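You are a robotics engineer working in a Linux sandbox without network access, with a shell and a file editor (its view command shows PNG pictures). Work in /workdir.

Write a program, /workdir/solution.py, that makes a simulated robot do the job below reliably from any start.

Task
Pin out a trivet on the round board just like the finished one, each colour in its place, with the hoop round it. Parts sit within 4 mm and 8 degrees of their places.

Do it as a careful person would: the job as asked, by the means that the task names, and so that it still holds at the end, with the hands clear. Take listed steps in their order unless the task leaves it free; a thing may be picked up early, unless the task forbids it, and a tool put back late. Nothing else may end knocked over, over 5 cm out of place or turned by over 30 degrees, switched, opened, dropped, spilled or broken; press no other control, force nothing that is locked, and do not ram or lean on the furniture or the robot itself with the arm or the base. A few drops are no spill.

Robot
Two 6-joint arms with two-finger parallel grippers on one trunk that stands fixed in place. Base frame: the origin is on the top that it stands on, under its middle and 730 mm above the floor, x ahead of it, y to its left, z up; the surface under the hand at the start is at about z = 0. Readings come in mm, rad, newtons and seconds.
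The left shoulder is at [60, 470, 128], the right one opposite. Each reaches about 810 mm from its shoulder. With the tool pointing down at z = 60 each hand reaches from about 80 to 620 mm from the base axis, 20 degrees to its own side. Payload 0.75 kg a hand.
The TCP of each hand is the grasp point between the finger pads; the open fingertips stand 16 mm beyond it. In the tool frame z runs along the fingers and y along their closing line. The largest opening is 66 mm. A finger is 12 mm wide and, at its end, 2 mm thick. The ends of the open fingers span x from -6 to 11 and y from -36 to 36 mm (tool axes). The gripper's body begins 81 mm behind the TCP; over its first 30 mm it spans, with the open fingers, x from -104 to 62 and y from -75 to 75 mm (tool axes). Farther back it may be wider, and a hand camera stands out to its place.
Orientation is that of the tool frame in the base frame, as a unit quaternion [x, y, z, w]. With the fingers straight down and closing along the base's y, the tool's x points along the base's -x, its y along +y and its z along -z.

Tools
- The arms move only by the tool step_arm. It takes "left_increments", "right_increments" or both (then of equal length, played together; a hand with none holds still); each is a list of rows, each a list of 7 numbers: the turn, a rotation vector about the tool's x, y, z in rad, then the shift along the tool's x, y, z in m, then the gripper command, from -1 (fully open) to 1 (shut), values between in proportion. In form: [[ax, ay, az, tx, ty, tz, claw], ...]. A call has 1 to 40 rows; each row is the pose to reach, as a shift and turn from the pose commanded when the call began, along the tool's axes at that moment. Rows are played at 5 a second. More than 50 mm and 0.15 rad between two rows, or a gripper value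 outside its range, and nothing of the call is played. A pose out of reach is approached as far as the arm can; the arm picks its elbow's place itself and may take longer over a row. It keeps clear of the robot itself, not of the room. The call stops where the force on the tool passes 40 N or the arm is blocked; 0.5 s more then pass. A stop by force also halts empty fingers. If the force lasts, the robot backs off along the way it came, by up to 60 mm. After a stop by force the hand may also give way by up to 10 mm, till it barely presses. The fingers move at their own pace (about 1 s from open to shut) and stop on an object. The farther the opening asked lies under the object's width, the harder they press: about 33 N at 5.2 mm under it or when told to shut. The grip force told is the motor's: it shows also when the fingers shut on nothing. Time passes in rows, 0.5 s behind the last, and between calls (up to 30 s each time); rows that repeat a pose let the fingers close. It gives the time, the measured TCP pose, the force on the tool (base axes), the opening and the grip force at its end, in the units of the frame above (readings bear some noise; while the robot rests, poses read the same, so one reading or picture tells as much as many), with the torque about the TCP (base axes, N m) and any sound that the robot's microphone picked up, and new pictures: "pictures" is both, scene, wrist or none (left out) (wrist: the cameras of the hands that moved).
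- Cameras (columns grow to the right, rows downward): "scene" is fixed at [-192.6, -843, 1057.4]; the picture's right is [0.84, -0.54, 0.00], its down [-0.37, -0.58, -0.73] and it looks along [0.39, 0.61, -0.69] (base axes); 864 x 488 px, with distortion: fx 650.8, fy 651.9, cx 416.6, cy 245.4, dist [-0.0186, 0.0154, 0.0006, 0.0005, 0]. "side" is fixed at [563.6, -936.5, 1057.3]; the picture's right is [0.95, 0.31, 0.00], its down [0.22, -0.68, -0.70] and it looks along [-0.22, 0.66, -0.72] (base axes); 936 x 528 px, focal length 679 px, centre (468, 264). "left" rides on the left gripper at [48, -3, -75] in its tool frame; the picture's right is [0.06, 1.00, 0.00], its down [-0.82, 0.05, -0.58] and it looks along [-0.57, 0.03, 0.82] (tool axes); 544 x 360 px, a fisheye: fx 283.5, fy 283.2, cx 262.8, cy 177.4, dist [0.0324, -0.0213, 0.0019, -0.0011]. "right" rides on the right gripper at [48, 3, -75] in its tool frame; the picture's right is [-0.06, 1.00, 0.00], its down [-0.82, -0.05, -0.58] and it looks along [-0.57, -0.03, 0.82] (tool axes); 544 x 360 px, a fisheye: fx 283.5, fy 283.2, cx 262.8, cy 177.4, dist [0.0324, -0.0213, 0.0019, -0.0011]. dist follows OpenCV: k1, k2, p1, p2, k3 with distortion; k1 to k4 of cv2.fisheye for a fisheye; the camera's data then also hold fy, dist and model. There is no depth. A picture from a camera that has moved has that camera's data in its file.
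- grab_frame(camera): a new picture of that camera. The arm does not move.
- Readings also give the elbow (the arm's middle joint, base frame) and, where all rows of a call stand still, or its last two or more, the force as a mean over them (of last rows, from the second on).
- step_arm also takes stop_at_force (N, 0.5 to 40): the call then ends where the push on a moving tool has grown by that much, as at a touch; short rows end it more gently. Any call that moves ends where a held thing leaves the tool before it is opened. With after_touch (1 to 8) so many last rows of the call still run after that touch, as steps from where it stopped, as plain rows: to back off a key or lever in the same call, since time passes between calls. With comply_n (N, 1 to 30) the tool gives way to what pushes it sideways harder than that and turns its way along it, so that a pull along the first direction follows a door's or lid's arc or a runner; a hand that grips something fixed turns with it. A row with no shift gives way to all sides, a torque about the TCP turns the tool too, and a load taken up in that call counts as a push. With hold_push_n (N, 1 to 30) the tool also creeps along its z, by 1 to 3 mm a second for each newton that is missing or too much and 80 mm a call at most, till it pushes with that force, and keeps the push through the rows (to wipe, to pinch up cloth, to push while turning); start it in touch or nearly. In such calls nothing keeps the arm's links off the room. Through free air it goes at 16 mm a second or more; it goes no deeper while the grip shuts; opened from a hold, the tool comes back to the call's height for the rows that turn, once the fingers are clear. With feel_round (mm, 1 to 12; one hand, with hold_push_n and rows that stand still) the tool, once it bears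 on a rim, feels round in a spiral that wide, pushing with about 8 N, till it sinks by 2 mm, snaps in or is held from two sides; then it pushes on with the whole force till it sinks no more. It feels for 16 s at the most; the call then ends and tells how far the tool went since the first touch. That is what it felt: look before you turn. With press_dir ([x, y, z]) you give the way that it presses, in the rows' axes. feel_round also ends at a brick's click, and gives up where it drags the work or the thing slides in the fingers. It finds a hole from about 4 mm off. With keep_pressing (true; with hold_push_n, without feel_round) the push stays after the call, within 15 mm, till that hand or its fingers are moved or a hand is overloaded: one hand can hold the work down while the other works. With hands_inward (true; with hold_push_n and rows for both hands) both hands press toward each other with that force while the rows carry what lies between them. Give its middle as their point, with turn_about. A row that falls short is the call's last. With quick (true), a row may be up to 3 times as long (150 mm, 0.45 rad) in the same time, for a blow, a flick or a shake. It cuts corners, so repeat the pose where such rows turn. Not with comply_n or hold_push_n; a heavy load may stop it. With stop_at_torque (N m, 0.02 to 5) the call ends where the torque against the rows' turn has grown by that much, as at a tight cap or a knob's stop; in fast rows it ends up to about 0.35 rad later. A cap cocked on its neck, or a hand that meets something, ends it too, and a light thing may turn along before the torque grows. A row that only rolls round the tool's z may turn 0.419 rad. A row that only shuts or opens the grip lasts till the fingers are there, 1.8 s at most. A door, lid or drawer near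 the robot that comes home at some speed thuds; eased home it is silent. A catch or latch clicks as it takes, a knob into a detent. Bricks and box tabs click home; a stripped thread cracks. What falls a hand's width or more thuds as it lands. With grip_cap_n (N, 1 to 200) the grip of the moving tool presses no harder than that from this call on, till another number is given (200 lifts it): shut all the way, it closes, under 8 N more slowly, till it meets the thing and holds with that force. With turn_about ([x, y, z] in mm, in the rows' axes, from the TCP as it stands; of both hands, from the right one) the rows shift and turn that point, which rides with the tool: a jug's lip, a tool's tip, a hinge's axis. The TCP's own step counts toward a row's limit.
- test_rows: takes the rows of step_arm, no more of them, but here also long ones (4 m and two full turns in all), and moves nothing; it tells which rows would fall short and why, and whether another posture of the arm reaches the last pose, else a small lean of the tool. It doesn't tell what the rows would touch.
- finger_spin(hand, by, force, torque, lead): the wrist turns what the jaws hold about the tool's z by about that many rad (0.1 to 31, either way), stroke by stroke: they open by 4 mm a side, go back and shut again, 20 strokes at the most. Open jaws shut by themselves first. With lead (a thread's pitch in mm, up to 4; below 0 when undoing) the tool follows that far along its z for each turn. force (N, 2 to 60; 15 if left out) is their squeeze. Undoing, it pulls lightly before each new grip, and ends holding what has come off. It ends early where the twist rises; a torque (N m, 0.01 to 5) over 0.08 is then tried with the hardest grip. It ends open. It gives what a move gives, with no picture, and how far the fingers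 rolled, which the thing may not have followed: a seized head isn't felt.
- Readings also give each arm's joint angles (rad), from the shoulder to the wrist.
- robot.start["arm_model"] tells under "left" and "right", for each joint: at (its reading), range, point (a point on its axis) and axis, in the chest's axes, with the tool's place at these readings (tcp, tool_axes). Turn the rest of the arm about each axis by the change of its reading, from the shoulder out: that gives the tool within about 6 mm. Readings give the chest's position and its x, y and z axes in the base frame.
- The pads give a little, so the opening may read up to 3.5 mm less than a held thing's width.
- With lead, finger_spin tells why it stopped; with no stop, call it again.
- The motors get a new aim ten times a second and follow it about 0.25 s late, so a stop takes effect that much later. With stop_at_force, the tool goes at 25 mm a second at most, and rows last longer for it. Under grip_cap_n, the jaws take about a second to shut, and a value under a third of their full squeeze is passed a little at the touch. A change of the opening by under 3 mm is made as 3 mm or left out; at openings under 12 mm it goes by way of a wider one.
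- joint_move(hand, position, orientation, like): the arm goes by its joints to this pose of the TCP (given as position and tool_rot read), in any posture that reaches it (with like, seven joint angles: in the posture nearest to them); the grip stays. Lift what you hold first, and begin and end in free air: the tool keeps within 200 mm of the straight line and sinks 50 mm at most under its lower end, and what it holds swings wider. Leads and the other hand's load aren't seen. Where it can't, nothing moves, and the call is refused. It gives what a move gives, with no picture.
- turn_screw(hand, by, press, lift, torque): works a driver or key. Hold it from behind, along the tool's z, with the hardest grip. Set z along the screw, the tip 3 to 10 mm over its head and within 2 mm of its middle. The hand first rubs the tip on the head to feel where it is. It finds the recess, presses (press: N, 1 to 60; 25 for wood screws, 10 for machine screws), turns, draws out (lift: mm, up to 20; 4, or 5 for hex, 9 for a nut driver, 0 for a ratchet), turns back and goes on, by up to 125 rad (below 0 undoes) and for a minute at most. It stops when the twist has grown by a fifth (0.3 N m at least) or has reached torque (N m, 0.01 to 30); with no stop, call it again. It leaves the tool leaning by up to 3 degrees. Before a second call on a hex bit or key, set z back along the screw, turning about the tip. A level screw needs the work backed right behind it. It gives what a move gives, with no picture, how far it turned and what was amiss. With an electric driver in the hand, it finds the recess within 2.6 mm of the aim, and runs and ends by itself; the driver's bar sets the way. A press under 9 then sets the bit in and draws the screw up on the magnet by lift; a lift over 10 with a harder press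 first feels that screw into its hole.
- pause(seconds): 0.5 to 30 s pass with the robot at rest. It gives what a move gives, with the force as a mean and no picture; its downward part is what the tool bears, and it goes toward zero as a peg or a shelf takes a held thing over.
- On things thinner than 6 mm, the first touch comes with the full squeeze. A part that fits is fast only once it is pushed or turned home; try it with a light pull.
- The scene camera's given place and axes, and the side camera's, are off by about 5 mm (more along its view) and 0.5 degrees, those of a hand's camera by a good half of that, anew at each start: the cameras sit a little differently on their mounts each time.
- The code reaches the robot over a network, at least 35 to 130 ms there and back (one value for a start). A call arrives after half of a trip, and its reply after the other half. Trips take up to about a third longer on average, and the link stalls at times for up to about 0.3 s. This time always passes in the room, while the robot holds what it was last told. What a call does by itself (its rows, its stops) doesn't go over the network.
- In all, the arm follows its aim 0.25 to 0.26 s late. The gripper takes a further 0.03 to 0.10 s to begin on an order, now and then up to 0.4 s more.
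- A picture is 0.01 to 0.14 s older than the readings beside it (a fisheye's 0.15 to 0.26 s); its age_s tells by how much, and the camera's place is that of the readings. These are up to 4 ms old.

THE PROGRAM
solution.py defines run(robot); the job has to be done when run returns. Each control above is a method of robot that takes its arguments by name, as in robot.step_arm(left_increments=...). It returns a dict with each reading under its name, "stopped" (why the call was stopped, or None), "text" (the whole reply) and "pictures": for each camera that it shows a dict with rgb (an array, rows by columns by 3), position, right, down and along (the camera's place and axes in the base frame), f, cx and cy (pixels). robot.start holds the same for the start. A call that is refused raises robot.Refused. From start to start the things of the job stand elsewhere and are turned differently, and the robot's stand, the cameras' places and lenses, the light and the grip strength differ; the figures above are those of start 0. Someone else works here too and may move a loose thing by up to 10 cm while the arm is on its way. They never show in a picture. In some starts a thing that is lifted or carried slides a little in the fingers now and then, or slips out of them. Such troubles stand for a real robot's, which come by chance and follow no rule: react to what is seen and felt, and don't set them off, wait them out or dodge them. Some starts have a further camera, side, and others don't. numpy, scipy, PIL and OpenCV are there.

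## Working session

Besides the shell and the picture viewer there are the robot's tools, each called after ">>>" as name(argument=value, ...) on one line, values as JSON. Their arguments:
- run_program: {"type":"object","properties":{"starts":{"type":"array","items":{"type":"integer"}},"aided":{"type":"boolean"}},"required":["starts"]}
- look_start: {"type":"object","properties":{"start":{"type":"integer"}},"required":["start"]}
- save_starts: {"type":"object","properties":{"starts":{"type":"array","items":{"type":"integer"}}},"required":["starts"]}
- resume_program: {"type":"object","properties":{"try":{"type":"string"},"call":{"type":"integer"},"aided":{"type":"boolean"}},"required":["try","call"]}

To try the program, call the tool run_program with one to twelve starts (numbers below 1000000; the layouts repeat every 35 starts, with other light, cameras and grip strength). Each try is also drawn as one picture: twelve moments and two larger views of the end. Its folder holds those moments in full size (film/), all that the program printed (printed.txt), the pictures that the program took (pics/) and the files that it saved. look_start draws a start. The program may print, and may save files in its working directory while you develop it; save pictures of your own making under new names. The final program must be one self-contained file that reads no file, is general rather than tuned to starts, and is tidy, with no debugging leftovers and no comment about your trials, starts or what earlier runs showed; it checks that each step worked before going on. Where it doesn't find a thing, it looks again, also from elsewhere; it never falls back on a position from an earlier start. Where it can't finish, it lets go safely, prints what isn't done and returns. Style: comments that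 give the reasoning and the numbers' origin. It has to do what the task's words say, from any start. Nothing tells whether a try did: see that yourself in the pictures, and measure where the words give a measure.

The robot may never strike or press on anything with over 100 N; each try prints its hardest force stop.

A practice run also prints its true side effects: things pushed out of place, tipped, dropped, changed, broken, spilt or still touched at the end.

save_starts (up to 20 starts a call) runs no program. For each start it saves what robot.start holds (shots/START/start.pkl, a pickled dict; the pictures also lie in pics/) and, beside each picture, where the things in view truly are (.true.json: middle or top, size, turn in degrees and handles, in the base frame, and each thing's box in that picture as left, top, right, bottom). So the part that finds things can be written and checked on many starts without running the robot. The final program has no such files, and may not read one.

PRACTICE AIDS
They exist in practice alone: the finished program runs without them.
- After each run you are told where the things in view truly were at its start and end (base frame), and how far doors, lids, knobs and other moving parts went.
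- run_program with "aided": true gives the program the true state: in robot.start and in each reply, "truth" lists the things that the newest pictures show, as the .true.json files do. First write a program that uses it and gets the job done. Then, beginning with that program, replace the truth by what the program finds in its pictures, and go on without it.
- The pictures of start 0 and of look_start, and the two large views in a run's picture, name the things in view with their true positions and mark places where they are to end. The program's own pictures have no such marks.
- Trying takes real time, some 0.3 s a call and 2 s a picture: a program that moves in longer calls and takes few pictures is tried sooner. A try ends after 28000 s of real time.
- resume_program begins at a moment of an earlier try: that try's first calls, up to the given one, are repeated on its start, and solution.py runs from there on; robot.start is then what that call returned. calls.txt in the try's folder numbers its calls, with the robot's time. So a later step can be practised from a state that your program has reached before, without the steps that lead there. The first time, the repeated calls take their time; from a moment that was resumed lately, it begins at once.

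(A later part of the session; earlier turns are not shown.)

```bash
cd /workdir; mkdir -p dev; cat > dev/sheet.py <<'E'
import pickle,cv2,numpy as np,sys
def sheet(ims,cols,name,scale=1):
    h=max(i.shape[0] for i in ims); w=max(i.shape[1] for i in ims)
    rows=(len(ims)+cols-1)//cols
    S=np.zeros((rows*h,cols*w,3),np.uint8)
    for k,i in enumerate(ims):
        S[k//cols*h:k//cols*h+i.shape[0],k%cols*w:k%cols*w+i.shape[1]]=i
    if scale!=1: S=cv2.resize(S,None,fx=scale,fy=scale,interpolation=cv2.INTER_CUBIC if scale>1 else cv2.INTER_AREA)
    cv2.imwrite(name,S[:,:,::-1])
E
python3 -c "
import sys; sys.path.insert(0,'dev')
from sheet import *
import json
for s in range(35):
    d=pickle.load(open(f'shots/{s}/start.pkl','rb'))
    th={}
    for c in d['pictures']:
        for t in json.load(open(f'shots/{s}/pics/000_{c}.true.json'))['things']:
            th[(t['name'],tuple(t['centre']))]=t
    print('==',s,list(d['pictures']),d['left_position'],d['right_position'],d['chest position'], d['arm_model']['left']['point'][1])
    print('  '+'; '.join(f\"{t['name'].replace('rosette','R').replace('bead','b')} {[int(x) for x in t['centre']]} {t['yaw']:.0f} t{t['tilt']}\"+(f\" {t['size']}\" if 'ose' not in t['name'] and 'bead' not in t['name'] else '') for t in th.values()))
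" | cut -c1-900
```

```text
== 0 ['scene', 'right', 'left', 'side'] [300.4, 291.9, 338.6] [288.7, -9.6, 222.1] [0.1, -0.0, 128.1] [60.0, 470.0, 0.0]
  striped R [398, 344, 25] 90 t0; cream R [222, 344, 25] 90 t0; red R [222, 256, 25] 90 t0; black R [310, 388, 25] 90 t0; cream R [398, 256, 25] 99 t0; red R [310, 300, 25] 90 t0; black R [310, 212, 25] 90 t0; green b [132, -230, 8] -6 t0; cream b [144, -56, 8] -158 t0; green b [274, -117, 8] 129 t0; cream b [14, -81, 8] -123 t0; green b [256, -270, 8] 85 t0; cream b [91, -231, 8] 117 t0; striped border hoop [481, -249, 8] -158 t0 [184.0, 184.0, 15.0]; finished trivet [568, 86, 114] -84 t0 [240.0, 185.0, 228.0]
== 1 ['scene', 'right', 'left', 'side'] [367.0, 472.2, 267.5] [289.5, 1.4, 224.9] [-0.1, 0.0, 128.1] [60.0, 470.0, 0.0]
  striped R [398, 344, 25] 90 t0; cream R [222, 344, 25] 90 t0; red R [222, 256, 25] 90 t0; black R [310, 388, 25] 90 t0; cream R [398, 256, 25] 90 t0; red R [310, 300, 25] 90 t0; black R [310, 212, 25] 90 t0; green b [403, -1, 8] -21 t0; cream b [92, -291, 8] -75 t0; green b [63, 96, 8] 24 t0; cream b [89, -144, 8] 151 t0; green b [58, -339, 8] 76 t0; cream b [170, -69, 8] 31 t0; striped border hoop [399, -262, 8] 15 t0 [184.0, 184.0, 15.0]; finished trivet [565, 21, 114] -84 t0 [240.0, 185.0, 228.0]
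== 2 ['scene', 'right', 'left', 'side'] [360.7, 358.6, 281.5] [395.1, -469.7, 203.3] [0.1, 0.1, 128.0] [60.0, 470.0, 0.0]
  striped R [398, 344, 25] 90 t0; cream R [222, 343, 25] 84 t0; red R [222, 256, 25] 90 t0; black R [311, 389, 25] 86 t0; cream R [398, 256, 25] 90 t0; red R [310, 300, 25] 90 t0; black R [310, 212, 25] 90 t0; green b [236, -279, 8] -95 t0; cream b [161, 80, 8] -54 t0; green b [167, 138, 8] -72 t0; cream b [105, -49, 8] 170 t0; green b [286, -397, 8] -121 t0; cream b [376, -336, 8] -67 t0; striped border hoop [357, -210, 8] 88 t0 [184.0, 184.0, 15.0]; narrow openwork band [340, -720, 15] -90 t0 [113.0, 113.0, 29.0]; black lantern band [165, -715, 15] -90 t0 [144.0, 144.0, 29.0]
== 3 ['scene', 'right', 'left', 'side'] [406.0, 390.5, 224.1] [288.8, -10.7, 221.9] [0.0, -0.1, 128.1] [60.0, 470.0, 0.0]
  striped R [398, 344, 25] 90 t0; cream R [222, 344, 25] 90 t0; red R [222, 256, 25] 90 t0; black R [310, 388, 25] 90 t0; cream R [398, 256, 25] 90 t0; red R [310, 300, 25] 90 t0; black R [310, 212, 25] 90 t0; green b [111, 63, 8] 67 t0; cream b [225, 142, 8] -30 t0; green b [137, -97, 8] 0 t0; cream b [182, -63, 8] 48 t0; green b [100, -231, 8] 44 t0; cream b [100, -290, 8] -169 t0; striped border hoop [428, -349, 8] 61 t0 [184.0, 184.0, 15.0]; finished trivet [557, -28, 114] -87 t0 [240.0, 185.0, 228.0]
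== 4 ['scene', 'right', 'left', 'side'] [386.8, 413.3, 257.4] [286.9, -25.1, 222.0] [-0.0, 0.1, 127.9] [60.0, 470.0, 0.0]
  striped R [398, 344, 25] 90 t0; cream R [222, 344, 25] 90 t0; red R [222, 256, 25] 90 t0; black R [310, 388, 25] 90 t0; cream R [398, 256, 25] 90 t0; red R [310, 300, 25] 90 t0; black R [310, 212, 25] 90 t0; green b [141, 51, 8] -16 t0; cream b [129, -19, 8] 47 t0; green b [35, -173, 8] 170 t0; cream b [195, -135, 18] -95 t0; green b [247, -239, 8] -42 t0; cream b [124, -232, 8] 26 t0; striped border hoop [383, -208, 8] 83 t0 [184.0, 184.0, 15.0]; finished trivet [534, 47, 114] -78 t0 [240.0, 185.0, 228.0]
== 5 ['scene', 'right', 'left', 'side'] [314.4, 276.3, 335.7] [287.1, -28.4, 222.1] [-0.0, 0.1, 128.3] [60.0, 470.0, 0.0]
  striped R [398, 344, 25] 90 t0; cream R [222, 344, 25] 90 t0; red R [222, 256, 25] 90 t0; black R [310, 388, 25] 90 t0; cream R [398, 256, 25] 90 t0; red R [310, 300, 25] 90 t0; black R [311, 212, 25] 84 t0; green b [343, -446, 8] 51 t0; cream b [421, -14, 8] -18 t0; green b [181, -49, 8] 30 t0; cream b [137, -31, 8] -2 t0; green b [60, -185, 8] -71 t0; cream b [286, -313, 8] -15 t0; striped border hoop [406, -171, 8] 93 t0 [184.0, 184.0, 15.0]; finished trivet [580, 75, 114] -83 t0 [240.0, 185.0, 228.0]
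== 6 ['scene', 'right', 'left', 'side'] [284.6, 210.4, 311.7] [287.4, -22.0, 222.0] [-0.2, -0.1, 128.2] [60.0, 470.0, 0.0]
  striped R [398, 344, 25] 90 t0; cream R [222, 344, 25] 90 t0; red R [222, 255, 25] 77 t0; black R [310, 388, 25] 90 t0; cream R [398, 256, 25] 90 t0; red R [310, 300, 25] 90 t0; black R [310, 212, 25] 90 t0; green b [68, -75, 8] 59 t0; cream b [275, -174, 8] 138 t0; green b [189, -257, 18] 129 t0; cream b [399, 13, 8] 161 t0; green b [152, -107, 8] -164 t0; cream b [135, -312, 8] -78 t0; striped border hoop [447, -266, 8] -141 t0 [184.0, 184.0, 15.0]; finished trivet [575, 105, 114] -82 t0 [240.0, 185.0, 228.0]
== 7 ['scene', 'right', 'left', 'side'] [254.4, 394.7, 332.3] [395.7, -469.7, 203.4] [0.0, -0.0, 128.1] [60.0, 470.0, 0.0]
  striped R [398, 344, 25] 90 t0; cream R [222, 344, 25] 90 t0; red R [222, 256, 25] 90 t0; black R [310, 388, 25] 90 t0; cream R [398, 256, 25] 90 t0; red R [310, 300, 25] 90 t0; black R [310, 212, 25] 90 t0; green b [385, -397, 8] 101 t0; cream b [186, -57, 8] 173 t0; green b [91, 105, 8] -107 t0; cream b [261, -279, 8] -65 t0; green b [123, -166, 8] -120 t0; cream b [138, -97, 8] -93 t0; striped border hoop [427, -243, 8] 111 t0 [184.0, 184.0, 15.0]; narrow openwork band [340, -720, 15] -90 t0 [113.0, 113.0, 29.0]; black lantern band [165, -715, 15] -90 t0 [144.0, 144.0, 29.0]
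== 8 ['scene', 'right', 'left', 'side'] [297.5, 294.1, 327.3] [289.1, -6.8, 222.3] [0.0, 0.1, 128.0] [60.0, 470.0, 0.0]
  striped R [398, 344, 25] 90 t0; cream R [222, 344, 25] 90 t0; red R [222, 256, 25] 90 t0; black R [310, 388, 25] 90 t0; cream R [397, 256, 25] 86 t0; red R [310, 300, 25] 90 t0; black R [310, 212, 25] 90 t0; green b [26, -268, 8] 17 t0; cream b [426, 1, 8] 1 t0; green b [150, 64, 8] 146 t0; cream b [435, -361, 8] -95 t0; green b [222, -416, 8] 102 t0; cream b [302, -344, 8] 176 t0; striped border hoop [413, -215, 8] 93 t0 [184.0, 184.0, 15.0]; finished trivet [551, 91, 114] -89 t0 [240.0, 185.0, 228.0]
== 9 ['scene', 'right', 'left', 'side'] [338.1, 244.9, 224.0] [345.3, -73.9, 222.4] [0.2, -0.0, 128.0] [60.0, 470.0, 0.0]
  striped R [348, 344, 25] 90 t0; cream R [172, 344, 25] 90 t0; red R [172, 256, 25] 90 t0; black R [260, 388, 25] 90 t0; cream R [348, 256, 25] 90 t0; red R [260, 300, 25] 88 t0; black R [260, 212, 25] 90 t0; green b [345, 74, 8] -31 t0; cream b [110, 84, 8] 62 t0; green b [96, -213, 8] 135 t0; cream b [9, -307, 8] 149 t0; green b [112, 38, 8] 138 t0; cream b [435, -320, 8] -48 t0; striped border hoop [291, -227, 8] 92 t0 [184.0, 184.0, 15.0]; finished trivet [515, 2, 114] -90 t0 [240.0, 185.0, 228.0]
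== 10 ['scene', 'right', 'left', 'side'] [349.5, 228.7, 223.9] [283.3, -55.2, 274.0] [0.0, 0.0, 128.1] [60.0, 470.0, 0.0]
  striped R [398, 344, 25] 90 t0; cream R [222, 344, 25] 90 t0; red R [222, 256, 25] 90 t0; black R [310, 388, 25] 90 t0; cream R [398, 256, 25] 90 t0; red R [310, 300, 25] 90 t0; black R [310, 212, 25] 90 t0; green b [42, -168, 8] -174 t0; cream b [112, -137, 8] 103 t0; green b [139, -362, 8] 60 t0; cream b [392, -362, 8] -62 t0; green b [194, -123, 18] 174 t0; cream b [128, -318, 8] -66 t0; striped border hoop [339, -175, 8] 87 t0 [184.0, 184.0, 15.0]; finished trivet [585, 33, 114] -80 t0 [240.0, 185.0, 228.0]
== 11 ['scene', 'right', 'left', 'side'] [343.1, 287.7, 224.3] [287.6, -29.7, 258.8] [0.2, -0.1, 127.9] [60.0, 470.0, 0.0]
  striped R [398, 344, 25] 90 t0; cream R [222, 344, 25] 90 t0; red R [222, 256, 25] 90 t0; black R [310, 387, 25] 92 t0; cream R [398, 256, 25] 90 t0; red R [310, 300, 25] 90 t0; black R [310, 212, 25] 90 t0; green b [139, -222, 8] 106 t0; cream b [398, -44, 8] 70 t0; green b [261, -88, 8] 113 t0; cream b [257, -406, 8] 47 t0; green b [303, -185, 8] 129 t0; cream b [272, -254, 8] -86 t0; striped border hoop [509, -268, 8] 72 t0 [184.0, 184.0, 15.0]; finished trivet [560, 13, 114] -102 t0 [240.0, 185.0, 228.0]
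== 12 ['scene', 'right', 'left', 'side'] [307.2, 335.7, 322.0] [288.9, -7.7, 221.5] [0.1, -0.0, 128.1] [60.0, 470.0, 0.0]
  striped R [398, 344, 25] 90 t0; cream R [222, 344, 25] 90 t0; red R [222, 256, 25] 94 t0; black R [310, 388, 25] 90 t0; cream R [398, 256, 25] 90 t0; red R [310, 300, 25] 90 t0; black R [310, 212, 25] 90 t0; green b [403, 25, 8] 138 t0; cream b [74, -247, 8] 18 t0; green b [218, -126, 18] 28 t0; cream b [83, 5, 8] -133 t0; green b [236, -420, 8] -145 t0; cream b [176, -42, 8] 131 t0; striped border hoop [408, -251, 8] 37 t0 [184.0, 184.0, 15.0]; finished trivet [575, 96, 114] -69 t0 [240.0, 185.0, 228.0]
== 13 ['scene', 'right', 'left', 'side'] [362.9, 329.7, 244.5] [288.1, -19.0, 222.0] [-0.2, -0.1, 128.0] [60.0, 470.0, 0.0]
  striped R [398, 344, 25] 90 t0; cream R [222, 344, 25] 90 t0; red R [222, 256, 25] 90 t0; black R [310, 388, 25] 90 t0; cream R [398, 256, 25] 90 t0; red R [310, 300, 25] 90 t0; black R [310, 212, 25] 90 t0; green b [398, -344, 8] 5 t0; cream b [204, -54, 8] 26 t0; green b [86, 108, 8] 35 t0; cream b [426, -34, 8] 118 t0; green b [57, -123, 8] 81 t0; cream b [166, -381, 8] -13 t0; striped border hoop [341, -199, 8] 86 t0 [184.0, 184.0, 15.0]; finished trivet [559, 50, 114] -86 t0 [240.0, 185.0, 228.0]
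== 14 ['scene', 'right', 'left', 'side'] [355.1, 435.6, 315.4] [288.5, -11.1, 221.9] [-0.1, 0.0, 128.2] [60.0, 470.0, 0.0]
  striped R [398, 344, 25] 90 t0; cream R [222, 344, 25] 90 t0; red R [222, 256, 25] 90 t0; black R [310, 388, 25] 90 t0; cream R [398, 256, 25] 90 t0; red R [310, 300, 25] 90 t0; black R [310, 212, 25] 90 t0; green b [160, -290, 8] -96 t0; cream b [126, 89, 8] 45 t0; green b [468, 28, 8] -172 t0; cream b [91, -60, 8] -83 t0; green b [265, -186, 8] -135 t0; cream b [208, -52, 8] -60 t0; striped border hoop [439, -203, 8] -171 t0 [184.0, 184.0, 15.0]; finished trivet [553, 178, 114] -91 t0 [240.0, 185.0, 228.0]
== 15 ['scene', 'right', 'left', 'side'] [345.3, 293.7, 270.4] [346.5, -67.2, 222.2] [0.1, 0.3, 128.0] [60.0, 470.0, 0.0]
  striped R [398, 344, 25] 90 t0; cream R [222, 344, 25] 90 t0; red R [222, 256, 25] 90 t0; black R [310, 388, 25] 90 t0; cream R [398, 256, 25] 90 t0; red R [310, 300, 25] 90 t0; black R [310, 212, 25] 90 t0; green b [161, -41, 8] 150 t0; cream b [124, 154, 8] -94 t0; green b [340, -300, 8] -134 t0; cream b [128, -111, 8] 44 t0; green b [33, -246, 8] 100 t0; cream b [140, -253, 8] -21 t0; striped border hoop [394, -143, 8] 109 t0 [184.0, 184.0, 15.0]; finished trivet [556, 150, 114] -98 t0 [240.0, 185.0, 228.0]
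== 16 ['scene', 'right', 'left', 'side'] [272.4, 225.8, 319.7] [395.6, -470.5, 203.8] [0.0, -0.0, 127.8] [60.0, 470.0, 0.0]
  striped R [398, 344, 25] 90 t0; cream R [223, 343, 25] 89 t0; red R [222, 256, 25] 90 t0; black R [310, 388, 25] 90 t0; cream R [398, 256, 25] 75 t0; red R [310, 300, 25] 90 t0; black R [310, 212, 25] 90 t0; green b [385, 102, 8] -113 t0; cream b [148, -124, 8] -60 t0; green b [103, -313, 8] 173 t0; cream b [324, -112, 8] -127 t0; green b [260, -125, 8] 129 t0; cream b [55, -132, 8] 71 t0; striped border hoop [419, -355, 8] -151 t0 [184.0, 184.0, 15.0]; narrow openwork band [340, -720, 15] -90 t0 [113.0, 113.0, 29.0]; black lantern band [165, -715, 15] -90 t0 [144.0, 144.0, 29.0]
== 17 ['scene', 'right', 'left', 'side'] [316.6, 483.4, 281.0] [395.4, -470.0, 203.7] [0.1, 0.2, 128.1] [60.0, 470.0, 0.0]
  striped R [448, 344, 25] 90 t0; cream R [272, 344, 25] 90 t0; red R [272, 256, 25] 90 t0; black R [360, 388, 25] 90 t0; cream R [448, 256, 25] 90 t0; red R [360, 300, 25] 90 t0; black R [360, 212, 25] 90 t0; green b [265, -409, 8] -139 t0; cream b [171, -279, 8] 83 t0; green b [171, 31, 8] 100 t0; cream b [377, -76, 8] -82 t0; green b [250, -85, 10] -131 t52; cream b [206, -12, 8] 83 t0; striped border hoop [454, -324, 8] -111 t0 [184.0, 184.0, 15.0]; narrow openwork band [390, -720, 15] -90 t0 [113.0, 113.0, 29.0]; black lantern band [215, -715, 15] -90 t0 [144.0, 144.0, 29.0]
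== 18 ['scene', 'right', 'left', 'side'] [335.1, 293.9, 257.2] [288.6, 4.8, 221.7] [-0.1, 0.1, 128.0] [60.0, 470.0, 0.0]
  striped R [448, 344, 25] 90 t0; cream R [272, 344, 25] 90 t0; red R [272, 256, 25] 90 t0; black R [360, 388, 25] 90 t0; cream R [447, 255, 25] 90 t0; red R [360, 300, 25] 90 t0; black R [360, 212, 25] 90 t0; green b [177, 74, 8] -47 t0; cream b [253, -410, 8] 35 t0; green b [421, -47, 8] -175 t0; cream b [340, -123, 8] -179 t0; green b [179, -263, 8] -99 t0; cream b [39, -264, 8] 82 t0; striped border hoop [561, -170, 8] 165 t0 [184.0, 184.0, 15.0]; finished trivet [607, 116, 114] -79 t0 [240.0, 185.0, 228.0]
== 19 ['scene', 'right', 'left', 'side'] [315.1, 336.8, 245.2] [288.3, -10.2, 221.7] [-0.2, -0.0, 128.1] [60.0, 470.0, 0.0]
  striped R [398, 344, 25] 90 t0; cream R [222, 344, 25] 90 t0; red R [222, 256, 25] 90 t0; black R [310, 388, 25] 90 t0; cream R [398, 256, 25] 90 t0; red R [310, 300, 25] 90 t0; black R [310, 212, 25] 90 t0; green b [105, -206, 8] -88 t0; cream b [132, -75, 8] 148 t0; green b [75, -40, 8] -164 t0; cream b [278, -314, 8] 74 t0; green b [197, -424, 8] 177 t0; cream b [346, -381, 8] 133 t0; striped border hoop [331, -184, 8] -97 t0 [184.0, 184.0, 15.0]; finished trivet [572, 45, 114] -74 t0 [240.0, 185.0, 228.0]
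== 20 ['scene', 'right', 'left', 'side'] [368.4, 364.4, 268.4] [395.5, -469.2, 203.5] [-0.0, -0.0, 128.0] [60.0, 470.0, 0.0]
  striped R [399, 344, 25] 87 t0; cream R [222, 344, 25] 90 t0; red R [222, 256, 25] 90 t0; black R [310, 388, 25] 90 t0; cream R [398, 256, 25] 90 t0; red R [310, 300, 25] 90 t0; black R [310, 212, 25] 90 t0; green b [91, -9, 8] -131 t0; cream b [105, -299, 8] 56 t0; green b [174, -51, 8] 51 t0; cream b [208, -308, 18] 162 t0; green b [250, -390, 8] 53 t0; cream b [315, -127, 8] -110 t0; striped border hoop [400, -287, 8] -14 t0 [184.0, 184.0, 15.0]; narrow openwork band [340, -720, 15] -90 t0 [113.0, 113.0, 29.0]; black lantern band [165, -715, 15] -90 t0 [144.0, 144.0, 29.0]
== 21 ['scene', 'right', 'left', 'side'] [291.9, 299.2, 339.5] [288.6, -8.3, 221.9] [0.1, 0.0, 128.0] [60.0, 470.0, 0.0]
  striped R [398, 344, 25] 90 t0; cream R [222, 344, 25] 90 t0; red R [222, 256, 25] 90 t0; black R [310, 388, 25] 90 t0; cream R [398, 256, 25] 90 t0; red R [310, 300, 25] 90 t0; black R [310, 212, 25] 90 t0; green b [423, 114, 8] -61 t0; cream b [133, 17, 8] -73 t0; green b [117, -100, 8] 165 t0; cream b [205, -153, 18] 61 t0; green b [33, -124, 8] -94 t0; cream b [263, -124, 8] -12 t0; striped border hoop [397, -293, 8] 88 t0 [184.0, 184.0, 15.0]; finished trivet [577, 31, 114] -100 t0 [240.0, 185.0, 228.0]
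== 22 ['scene', 'right', 'left', 'side'] [319.6, 391.1, 303.9] [288.9, -14.6, 221.7] [0.1, -0.0, 128.0] [60.0, 470.0, 0.0]
  striped R [398, 344, 25] 90 t0; cream R [222, 344, 25] 90 t0; red R [222, 256, 25] 90 t0; black R [310, 388, 25] 90 t0; cream R [398, 256, 25] 90 t0; red R [310, 300, 25] 90 t0; black R [310, 212, 25] 90 t0; green b [295, -94, 8] 128 t0; cream b [358, -67, 8] -113 t0; green b [104, -279, 8] -3 t0; cream b [483, -149, 8] -176 t0; green b [57, -141, 8] 159 t0; cream b [100, -59, 8] -52 t0; striped border hoop [409, -305, 8] -162 t0 [184.0, 184.0, 15.0]; finished trivet [517, 28, 114] -76 t0 [240.0, 185.0, 228.0]
== 23 ['scene', 'right', 'left', 'side'] [280.5, 215.5, 316.4] [351.2, -41.2, 222.8] [0.2, -0.0, 128.1] [60.0, 470.0, 0.0]
  striped R [398, 344, 25] 90 t0; cream R [222, 344, 25] 90 t0; red R [222, 256, 25] 90 t0; black R [310, 388, 25] 90 t0; cream R [398, 256, 25] 90 t0; red R [310, 300, 25] 90 t0; black R [310, 212, 25] 90 t0; green b [229, -412, 8] -96 t0; cream b [268, -323, 8] -108 t0; green b [292, -84, 8] -65 t0; cream b [254, -133, 8] 126 t0; green b [136, -311, 8] -61 t0; cream b [179, -371, 10] 136 t52; striped border hoop [485, -252, 8] 167 t0 [184.0, 184.0, 15.0]; finished trivet [552, 58, 114] -81 t0 [240.0, 185.0, 228.0]
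== 24 ['scene', 'right', 'left', 'side'] [267.4, 231.7, 310.0] [288.0, -15.7, 221.9] [-0.0, -0.1, 128.0] [60.0, 470.0, 0.0]
  striped R [398, 344, 25] 90 t0; cream R [222, 344, 25] 90 t0; red R [222, 256, 25] 90 t0; black R [310, 388, 25] 90 t0; cream R [398, 256, 25] 90 t0; red R [311, 300, 25] 91 t0; black R [310, 212, 25] 90 t0; green b [62, -162, 8] 1 t0; cream b [291, -131, 8] -37 t0; green b [350, -60, 8] 74 t0; cream b [173, -212, 8] 179 t0; green b [251, -347, 8] -16 t0; cream b [137, -154, 8] -144 t0; striped border hoop [398, -284, 8] 0 t0 [184.0, 184.0, 15.0]; finished trivet [558, -22, 114] -91 t0 [240.0, 185.0, 228.0]
== 25 ['scene', 'right', 'left', 'side'] [268.7, 320.6, 348.9] [288.8, 4.2, 221.0] [-0.1, -0.1, 127.9] [60.0, 470.0, 0.0]
  striped R [348, 344, 25] 90 t0; cream R [172, 344, 25] 90 t0; red R [172, 256, 25] 90 t0; black R [260, 388, 25] 90 t0; cream R [348, 256, 25] 90 t0; red R [260, 300, 25] 90 t0; black R [260, 212, 25] 90 t0; green b [129, -46, 8] -44 t0; cream b [-35, -329, 8] -37 t0; green b [93, 46, 8] -58 t0; cream b [-19, -215, 8] 74 t0; green b [79, -37, 8] 109 t0; cream b [53, -205, 8] -125 t0; striped border hoop [332, -306, 8] 36 t0 [184.0, 184.0, 15.0]; finished trivet [533, 8, 114] -94 t0 [240.0, 185.0, 228.0]
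== 26 ['scene', 'right', 'left', 'side'] [386.6, 449.6, 273.8] [287.7, -19.0, 222.0] [-0.0, 0.0, 128.0] [60.0, 470.0, 0.0]
  striped R [398, 344, 25] 90 t0; cream R [222, 344, 25] 90 t0; red R [222, 256, 25] 90 t0; black R [310, 388, 25] 90 t0; cream R [398, 256, 25] 90 t0; red R [310, 300, 25] 90 t0; black R [310, 212, 25] 90 t0; green b [370, -101, 8] -138 t0; cream b [175, -49, 8] 69 t0; green b [149, 74, 8] 90 t0; cream b [429, -5, 8] -93 t0; green b [92, -18, 8] 110 t0; cream b [179, -409, 8] -156 t0; striped border hoop [464, -247, 8] -168 t0 [184.0, 184.0, 15.0]; finished trivet [569, 88, 114] -89 t0 [240.0, 185.0, 228.0]
== 27 ['scene', 'right', 'left', 'side'] [320.9, 408.8, 252.2] [395.7, -469.7, 203.5] [0.1, -0.0, 128.3] [60.0, 470.0, 0.0]
  striped R [398, 344, 25] 90 t0; cream R [222, 344, 25] 90 t0; red R [222, 256, 25] 90 t0; black R [310, 388, 25] 90 t0; cream R [398, 256, 25] 90 t0; red R [310, 300, 25] 90 t0; black R [311, 212, 25] 92 t0; green b [313, -195, 8] -125 t0; cream b [149, -59, 8] -99 t0; green b [427, 75, 8] -116 t0; cream b [301, -254, 8] 141 t0; green b [4, -137, 8] 136 t0; cream b [283, -117, 8] 13 t0; striped border hoop [478, -276, 8] -56 t0 [184.0, 184.0, 15.0]; narrow openwork band [340, -720, 15] -90 t0 [113.0, 113.0, 29.0]; black lantern band [165, -715, 15] -90 t0 [144.0, 144.0, 29.0]
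== 28 ['scene', 'right', 'left', 'side'] [330.3, 375.7, 327.9] [288.3, -21.7, 222.0] [0.0, 0.3, 128.0] [60.0, 470.0, 0.0]
  striped R [398, 344, 25] 90 t0; cream R [222, 344, 25] 90 t0; red R [222, 256, 25] 90 t0; black R [310, 388, 25] 90 t0; cream R [398, 256, 25] 90 t0; red R [310, 300, 25] 90 t0; black R [310, 212, 25] 90 t0; green b [152, 73, 8] 171 t0; cream b [131, -37, 8] -109 t0; green b [342, -106, 8] 58 t0; cream b [298, -162, 8] -90 t0; green b [276, -251, 8] 115 t0; cream b [278, -89, 8] 117 t0; striped border hoop [546, -161, 8] -164 t0 [184.0, 184.0, 15.0]; finished trivet [562, 107, 114] -81 t0 [240.0, 185.0, 228.0]
== 29 ['scene', 'right', 'left', 'side'] [302.7, 377.5, 325.0] [395.5, -469.5, 203.4] [-0.1, -0.1, 127.8] [60.0, 470.0, 0.0]
  striped R [398, 344, 25] 90 t0; cream R [222, 344, 25] 90 t0; red R [222, 256, 25] 90 t0; black R [310, 388, 25] 90 t0; cream R [398, 256, 25] 90 t0; red R [310, 300, 25] 90 t0; black R [310, 212, 25] 90 t0; green b [389, 84, 8] -123 t0; cream b [106, 114, 8] -21 t0; green b [101, -32, 8] 6 t0; cream b [170, 3, 8] 121 t0; green b [272, -309, 8] 160 t0; cream b [105, -73, 8] 76 t0; striped border hoop [501, -219, 8] -7 t0 [184.0, 184.0, 15.0]; narrow openwork band [340, -720, 15] -90 t0 [113.0, 113.0, 29.0]; black lantern band [165, -715, 15] -90 t0 [144.0, 144.0, 29.0]
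== 30 ['scene', 'right', 'left', 'side'] [356.6, 217.5, 223.8] [344.6, -73.8, 221.9] [0.1, 0.1, 128.1] [60.0, 470.0, 0.0]
  striped R [398, 344, 25] 90 t0; cream R [222, 344, 25] 90 t0; red R [222, 256, 25] 91 t0; black R [311, 388, 25] 90 t0; cream R [398, 256, 25] 90 t0; red R [310, 300, 25] 90 t0; black R [310, 212, 25] 90 t0; green b [277, -136, 8] -68 t0; cream b [96, 41, 8] 71 t0; green b [307, -368, 8] 49 t0; cream b [130, -361, 8] 74 t0; green b [351, -76, 8] 67 t0; cream b [116, -267, 8] -5 t0; striped border hoop [457, -305, 8] 164 t0 [184.0, 184.0, 15.0]; finished trivet [495, 4, 114] -82 t0 [240.0, 185.0, 228.0]
== 31 ['scene', 'right', 'left', 'side'] [354.4, 376.7, 320.5] [395.4, -469.2, 203.3] [0.1, 0.0, 128.1] [60.0, 470.0, 0.0]
  striped R [348, 344, 25] 90 t0; cream R [172, 344, 25] 90 t0; red R [172, 256, 25] 90 t0; black R [260, 388, 25] 90 t0; cream R [348, 256, 25] 90 t0; red R [260, 300, 25] 90 t0; black R [260, 212, 25] 90 t0; green b [75, 140, 8] -94 t0; cream b [-14, -275, 8] 40 t0; green b [283, -165, 8] 105 t0; cream b [303, -50, 8] 17 t0; green b [108, -68, 8] -79 t0; cream b [1, -207, 8] 108 t0; striped border hoop [436, -264, 8] -9 t0 [184.0, 184.0, 15.0]; narrow openwork band [290, -720, 15] -90 t0 [113.0, 113.0, 29.0]; black lantern band [115, -715, 15] -90 t0 [144.0, 144.0, 29.0]
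== 32 ['scene', 'right', 'left', 'side'] [377.6, 405.8, 292.2] [288.8, -5.7, 221.7] [0.1, -0.1, 128.1] [60.0, 470.0, 0.0]
  striped R [348, 344, 25] 90 t0; cream R [172, 344, 25] 90 t0; red R [172, 256, 25] 90 t0; black R [260, 388, 25] 90 t0; cream R [348, 256, 25] 90 t0; red R [260, 300, 25] 90 t0; black R [260, 212, 25] 90 t0; green b [306, -203, 8] -20 t0; cream b [310, -72, 8] 101 t0; green b [83, 98, 8] -147 t0; cream b [354, 53, 8] -178 t0; green b [19, -224, 8] -72 t0; cream b [285, -421, 8] 85 t0; striped border hoop [499, -195, 8] -65 t0 [184.0, 184.0, 15.0]; finished trivet [532, 70, 114] -88 t0 [240.0, 185.0, 228.0]
== 33 ['scene', 'right', 'left', 'side'] [344.6, 341.2, 263.1] [350.0, -45.0, 221.9] [-0.1, 0.1, 127.9] [60.0, 470.0, 0.0]
  striped R [448, 344, 25] 90 t0; cream R [272, 344, 25] 90 t0; red R [272, 256, 25] 90 t0; black R [360, 388, 25] 90 t0; cream R [448, 256, 25] 90 t0; red R [360, 300, 25] 90 t0; black R [360, 212, 25] 90 t0; green b [199, -346, 8] -132 t0; cream b [361, -348, 8] -129 t0; green b [441, -60, 8] 9 t0; cream b [184, -105, 8] -133 t0; green b [258, -177, 18] 7 t0; cream b [97, -190, 8] -29 t0; striped border hoop [539, -267, 8] -34 t0 [184.0, 184.0, 15.0]; finished trivet [634, 30, 114] -83 t0 [240.0, 185.0, 228.0]
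== 34 ['scene', 'right', 'left', 'side'] [252.8, 371.9, 346.4] [395.3, -469.3, 203.1] [0.0, 0.1, 128.1] [60.0, 470.0, 0.0]
  striped R [398, 344, 25] 90 t0; cream R [222, 343, 25] 95 t0; red R [222, 256, 25] 90 t0; black R [310, 388, 25] 90 t0; cream R [398, 256, 25] 90 t0; red R [310, 300, 25] 90 t0; black R [310, 212, 25] 90 t0; green b [227, -385, 8] 105 t0; cream b [338, -433, 8] 32 t0; green b [139, 5, 8] -105 t0; cream b [110, -283, 8] -58 t0; green b [165, -136, 8] 89 t0; cream b [158, -71, 8] 78 t0; striped border hoop [395, -271, 8] 105 t0 [184.0, 184.0, 15.0]; narrow openwork band [340, -720, 15] -90 t0 [113.0, 113.0, 29.0]; black lantern band [165, -715, 15] -90 t0 [144.0, 144.0, 29.0]
```

```bash
cd /workdir; python3 -c "
import sys; sys.path.insert(0,'dev')
from sheet import *
D=[pickle.load(open(f'shots/{s}/start.pkl','rb')) for s in range(35)]
sheet([D[s]['pictures']['side']['rgb'] for s in [1,2,7,16]],2,'dev/a.png')
sheet([D[s]['pictures']['scene']['rgb'] for s in [1,2,7,16]],2,'dev/b.png')
sheet([D[s]['pictures']['right']['rgb'] for s in [0,1,2,3,4,5,6,7,8]],3,'dev/c.png')
sheet([D[s]['pictures']['left']['rgb'] for s in [0,1,2,3,4,5,6,7,8]],3,'dev/d.png')
"
```

```text
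(no output)
```

View /workdir/dev/a.png

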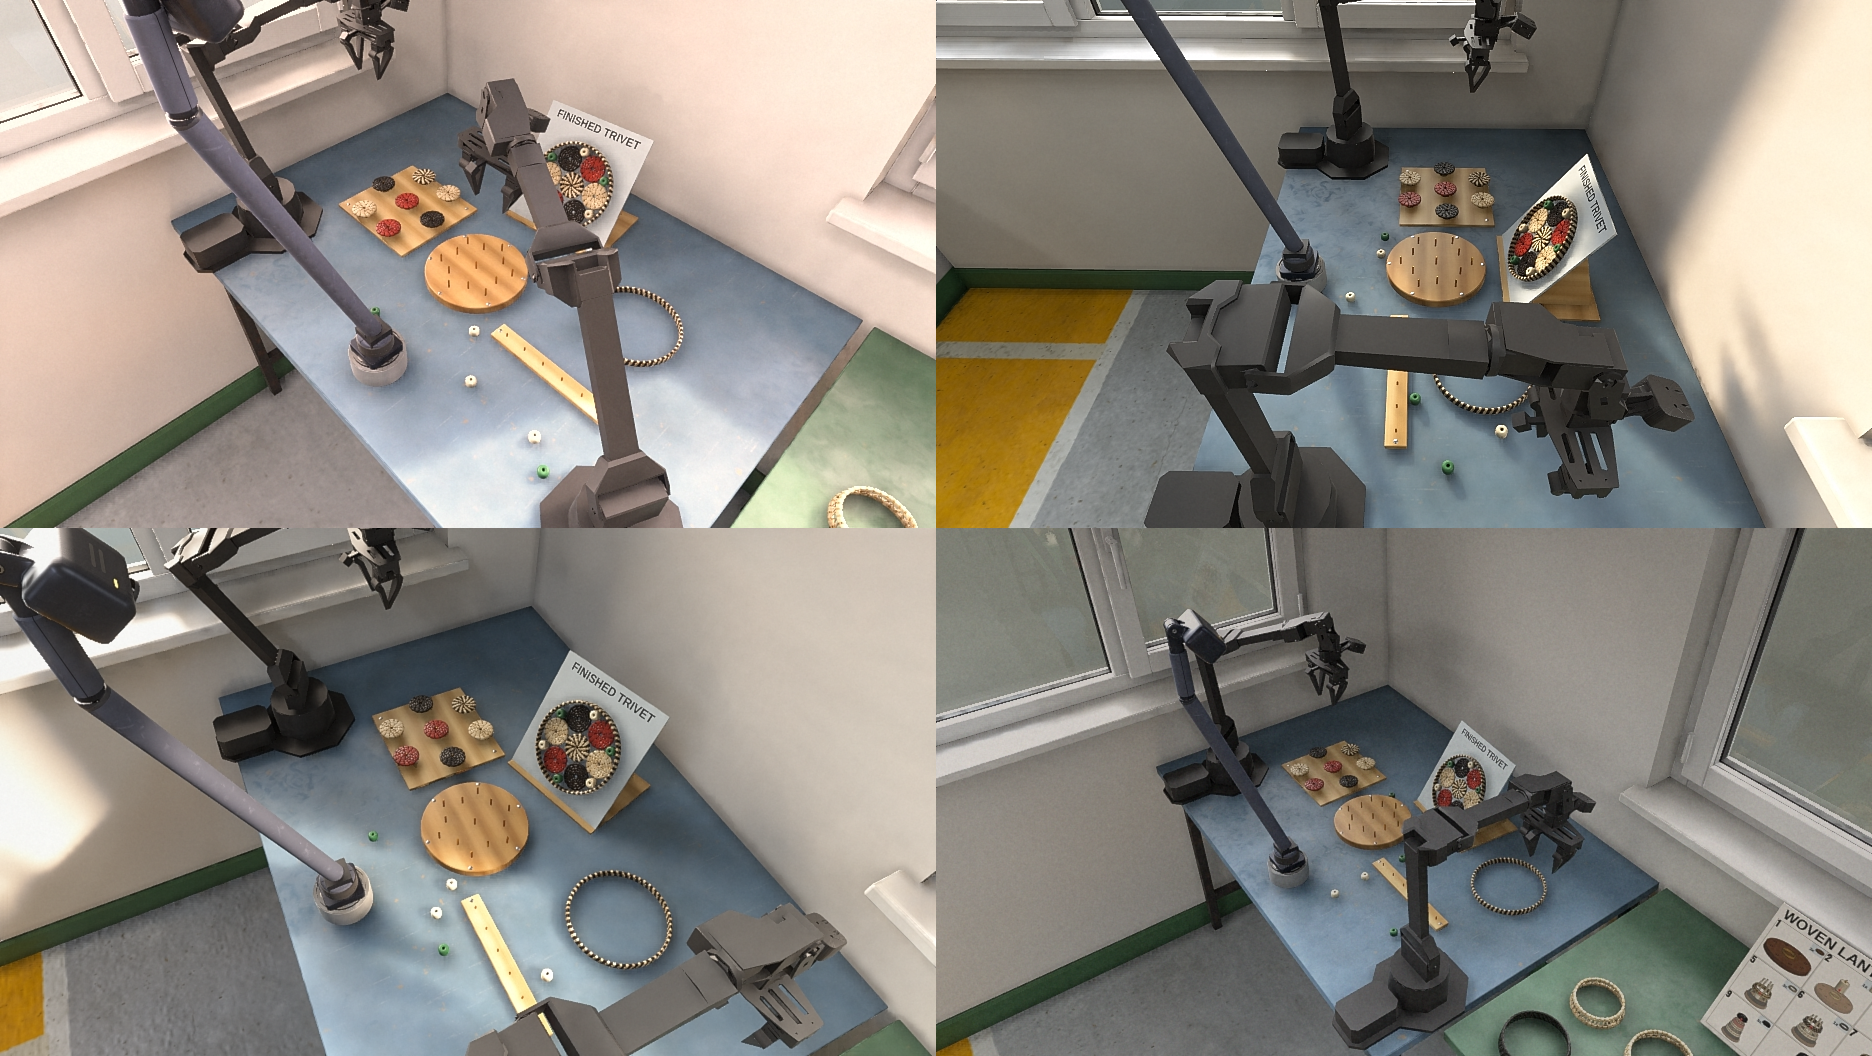

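View /workdir/dev/b.png

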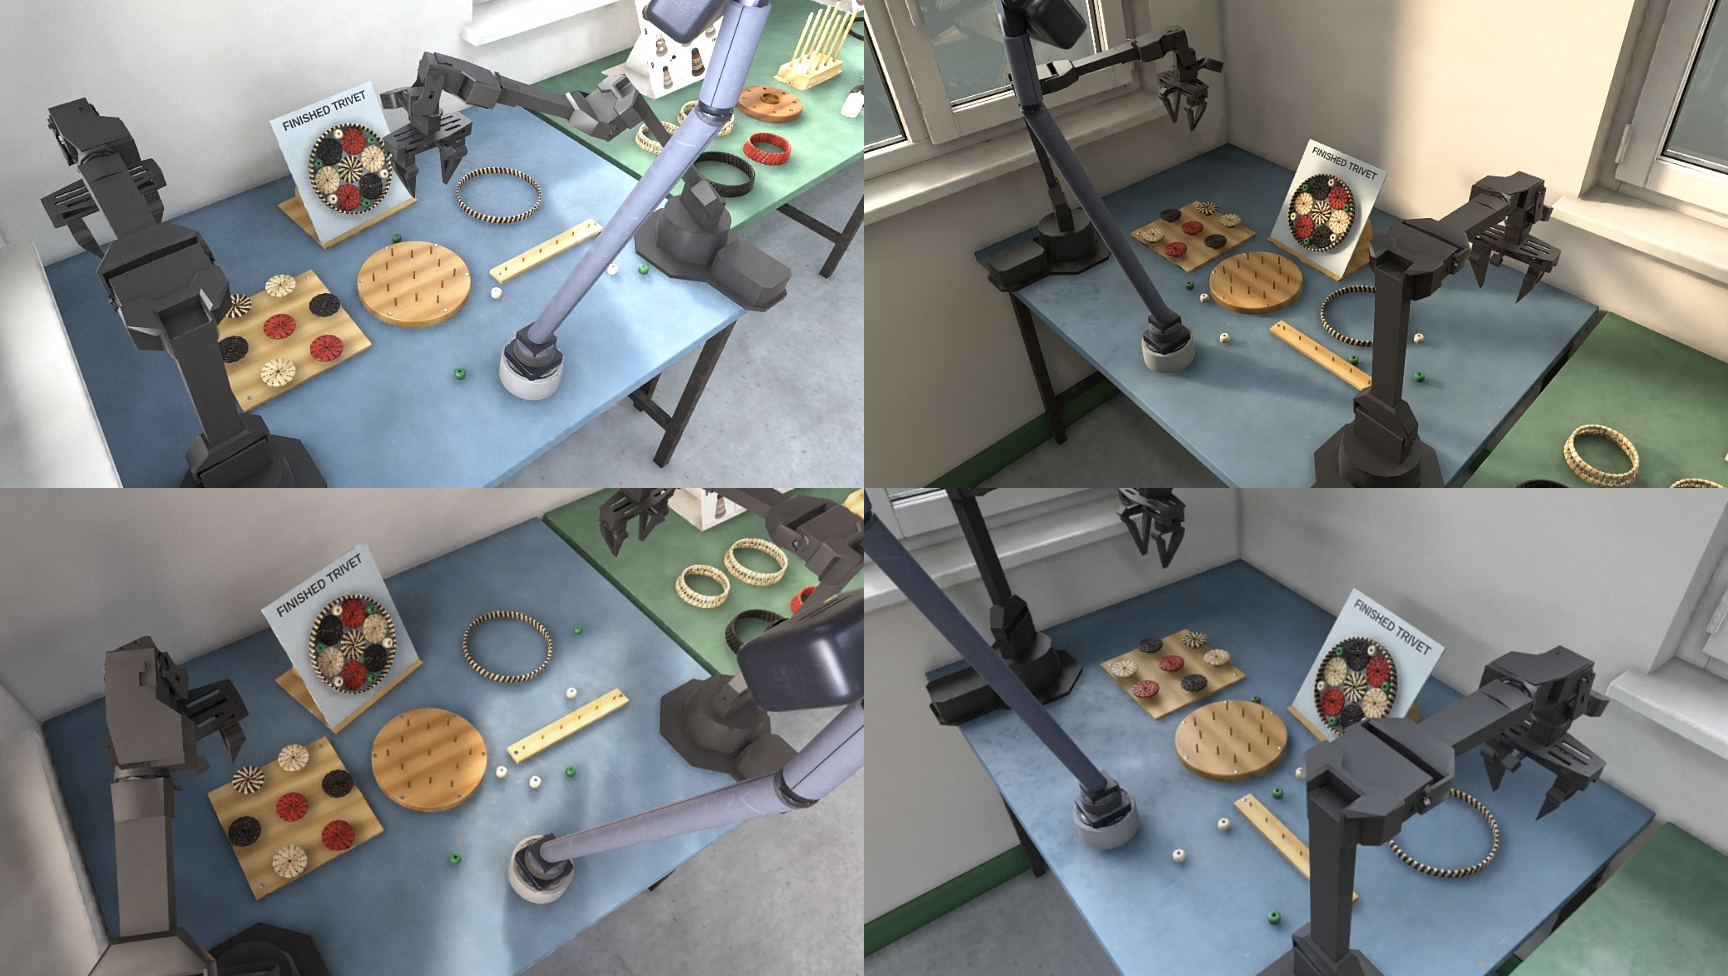

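View /workdir/dev/c.png

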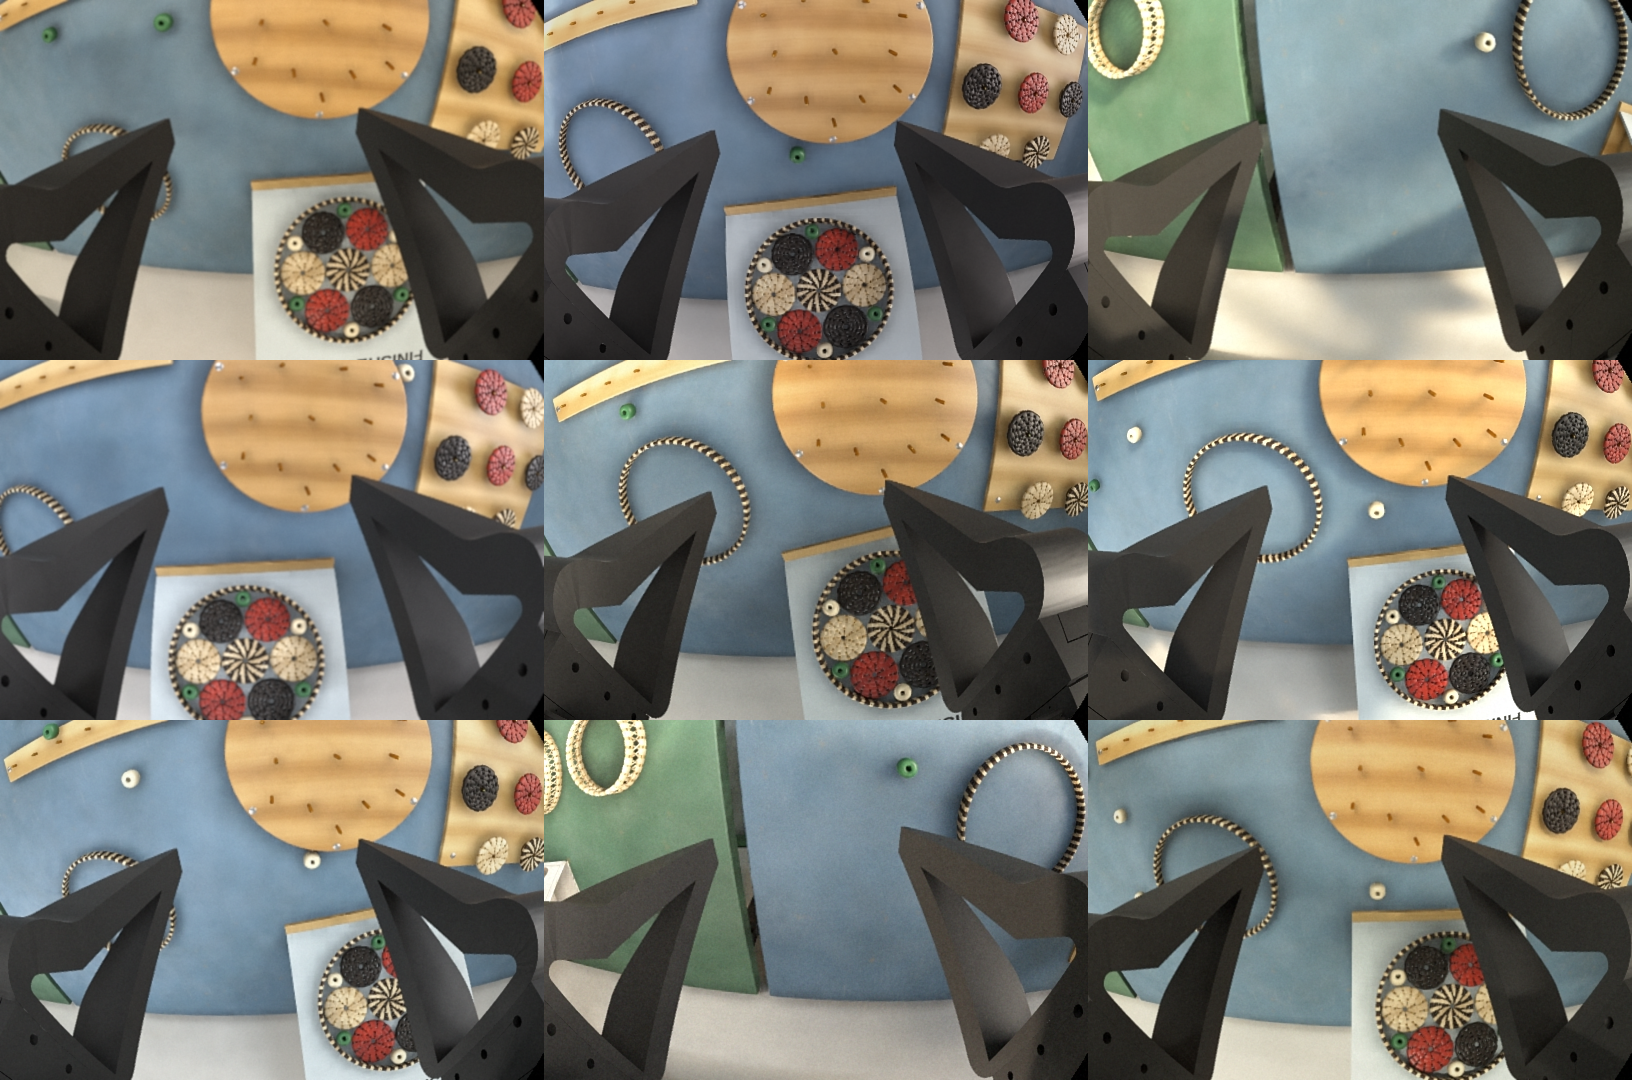

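>>> look_start(start=7)

```text
time_s: 0.0
left_position: [254.4, 394.7, 332.3]
left_tool_rot: [0.0, 1.0, 0.003, -0.005]
left_contact_force: [0.6, -0.1, -0.3]
left_ft_torque: [0.01, -0.05, 0.0]
left_width: 66.0
left_gripper_force: 0.2
left_joint angles: [0.372, -0.426, 0.0, 1.635, -0.002, 1.944, 0.37]
left_elbow: [-4.9, 495.1, 426.2]
right_position: [395.7, -469.7, 203.4]
right_tool_rot: [0.002, 1.0, 0.001, -0.007]
right_contact_force: [-0.6, 0.2, -0.7]
right_ft_torque: [0.0, -0.01, -0.03]
right_width: 66.0
right_gripper_force: 0.0
right_joint angles: [0.0, -0.066, 0.0, 1.731, 0.002, 1.491, 0.002]
right_elbow: [99.9, -470.2, 431.1]
chest position: [0.0, -0.0, 128.1]
chest axes: [[1.0, 0.0, 0.0], [0.0, 1.0, 0.0], [0.0, 0.0, 1.0]]
pictures: runs/003_start7/pics/000_scene.png, runs/003_start7/pics/000_right.png, runs/003_start7/pics/000_left.png, runs/003_start7/pics/000_side.png
```

```bash
cd /workdir; python3 -c "
import sys; sys.path.insert(0,'dev')
from sheet import *
D=[pickle.load(open(f'shots/{s}/start.pkl','rb')) for s in range(35)]
a=D[7]['pictures']['side']['rgb'][110:370,360:700]
b=D[1]['pictures']['scene']['rgb'][80:340,230:570]
sheet([a,b],2,'dev/a.png',2.8)
sheet([D[1]['pictures']['right']['rgb']],1,'dev/b.png',3)
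"
```

```text
(no output)
```

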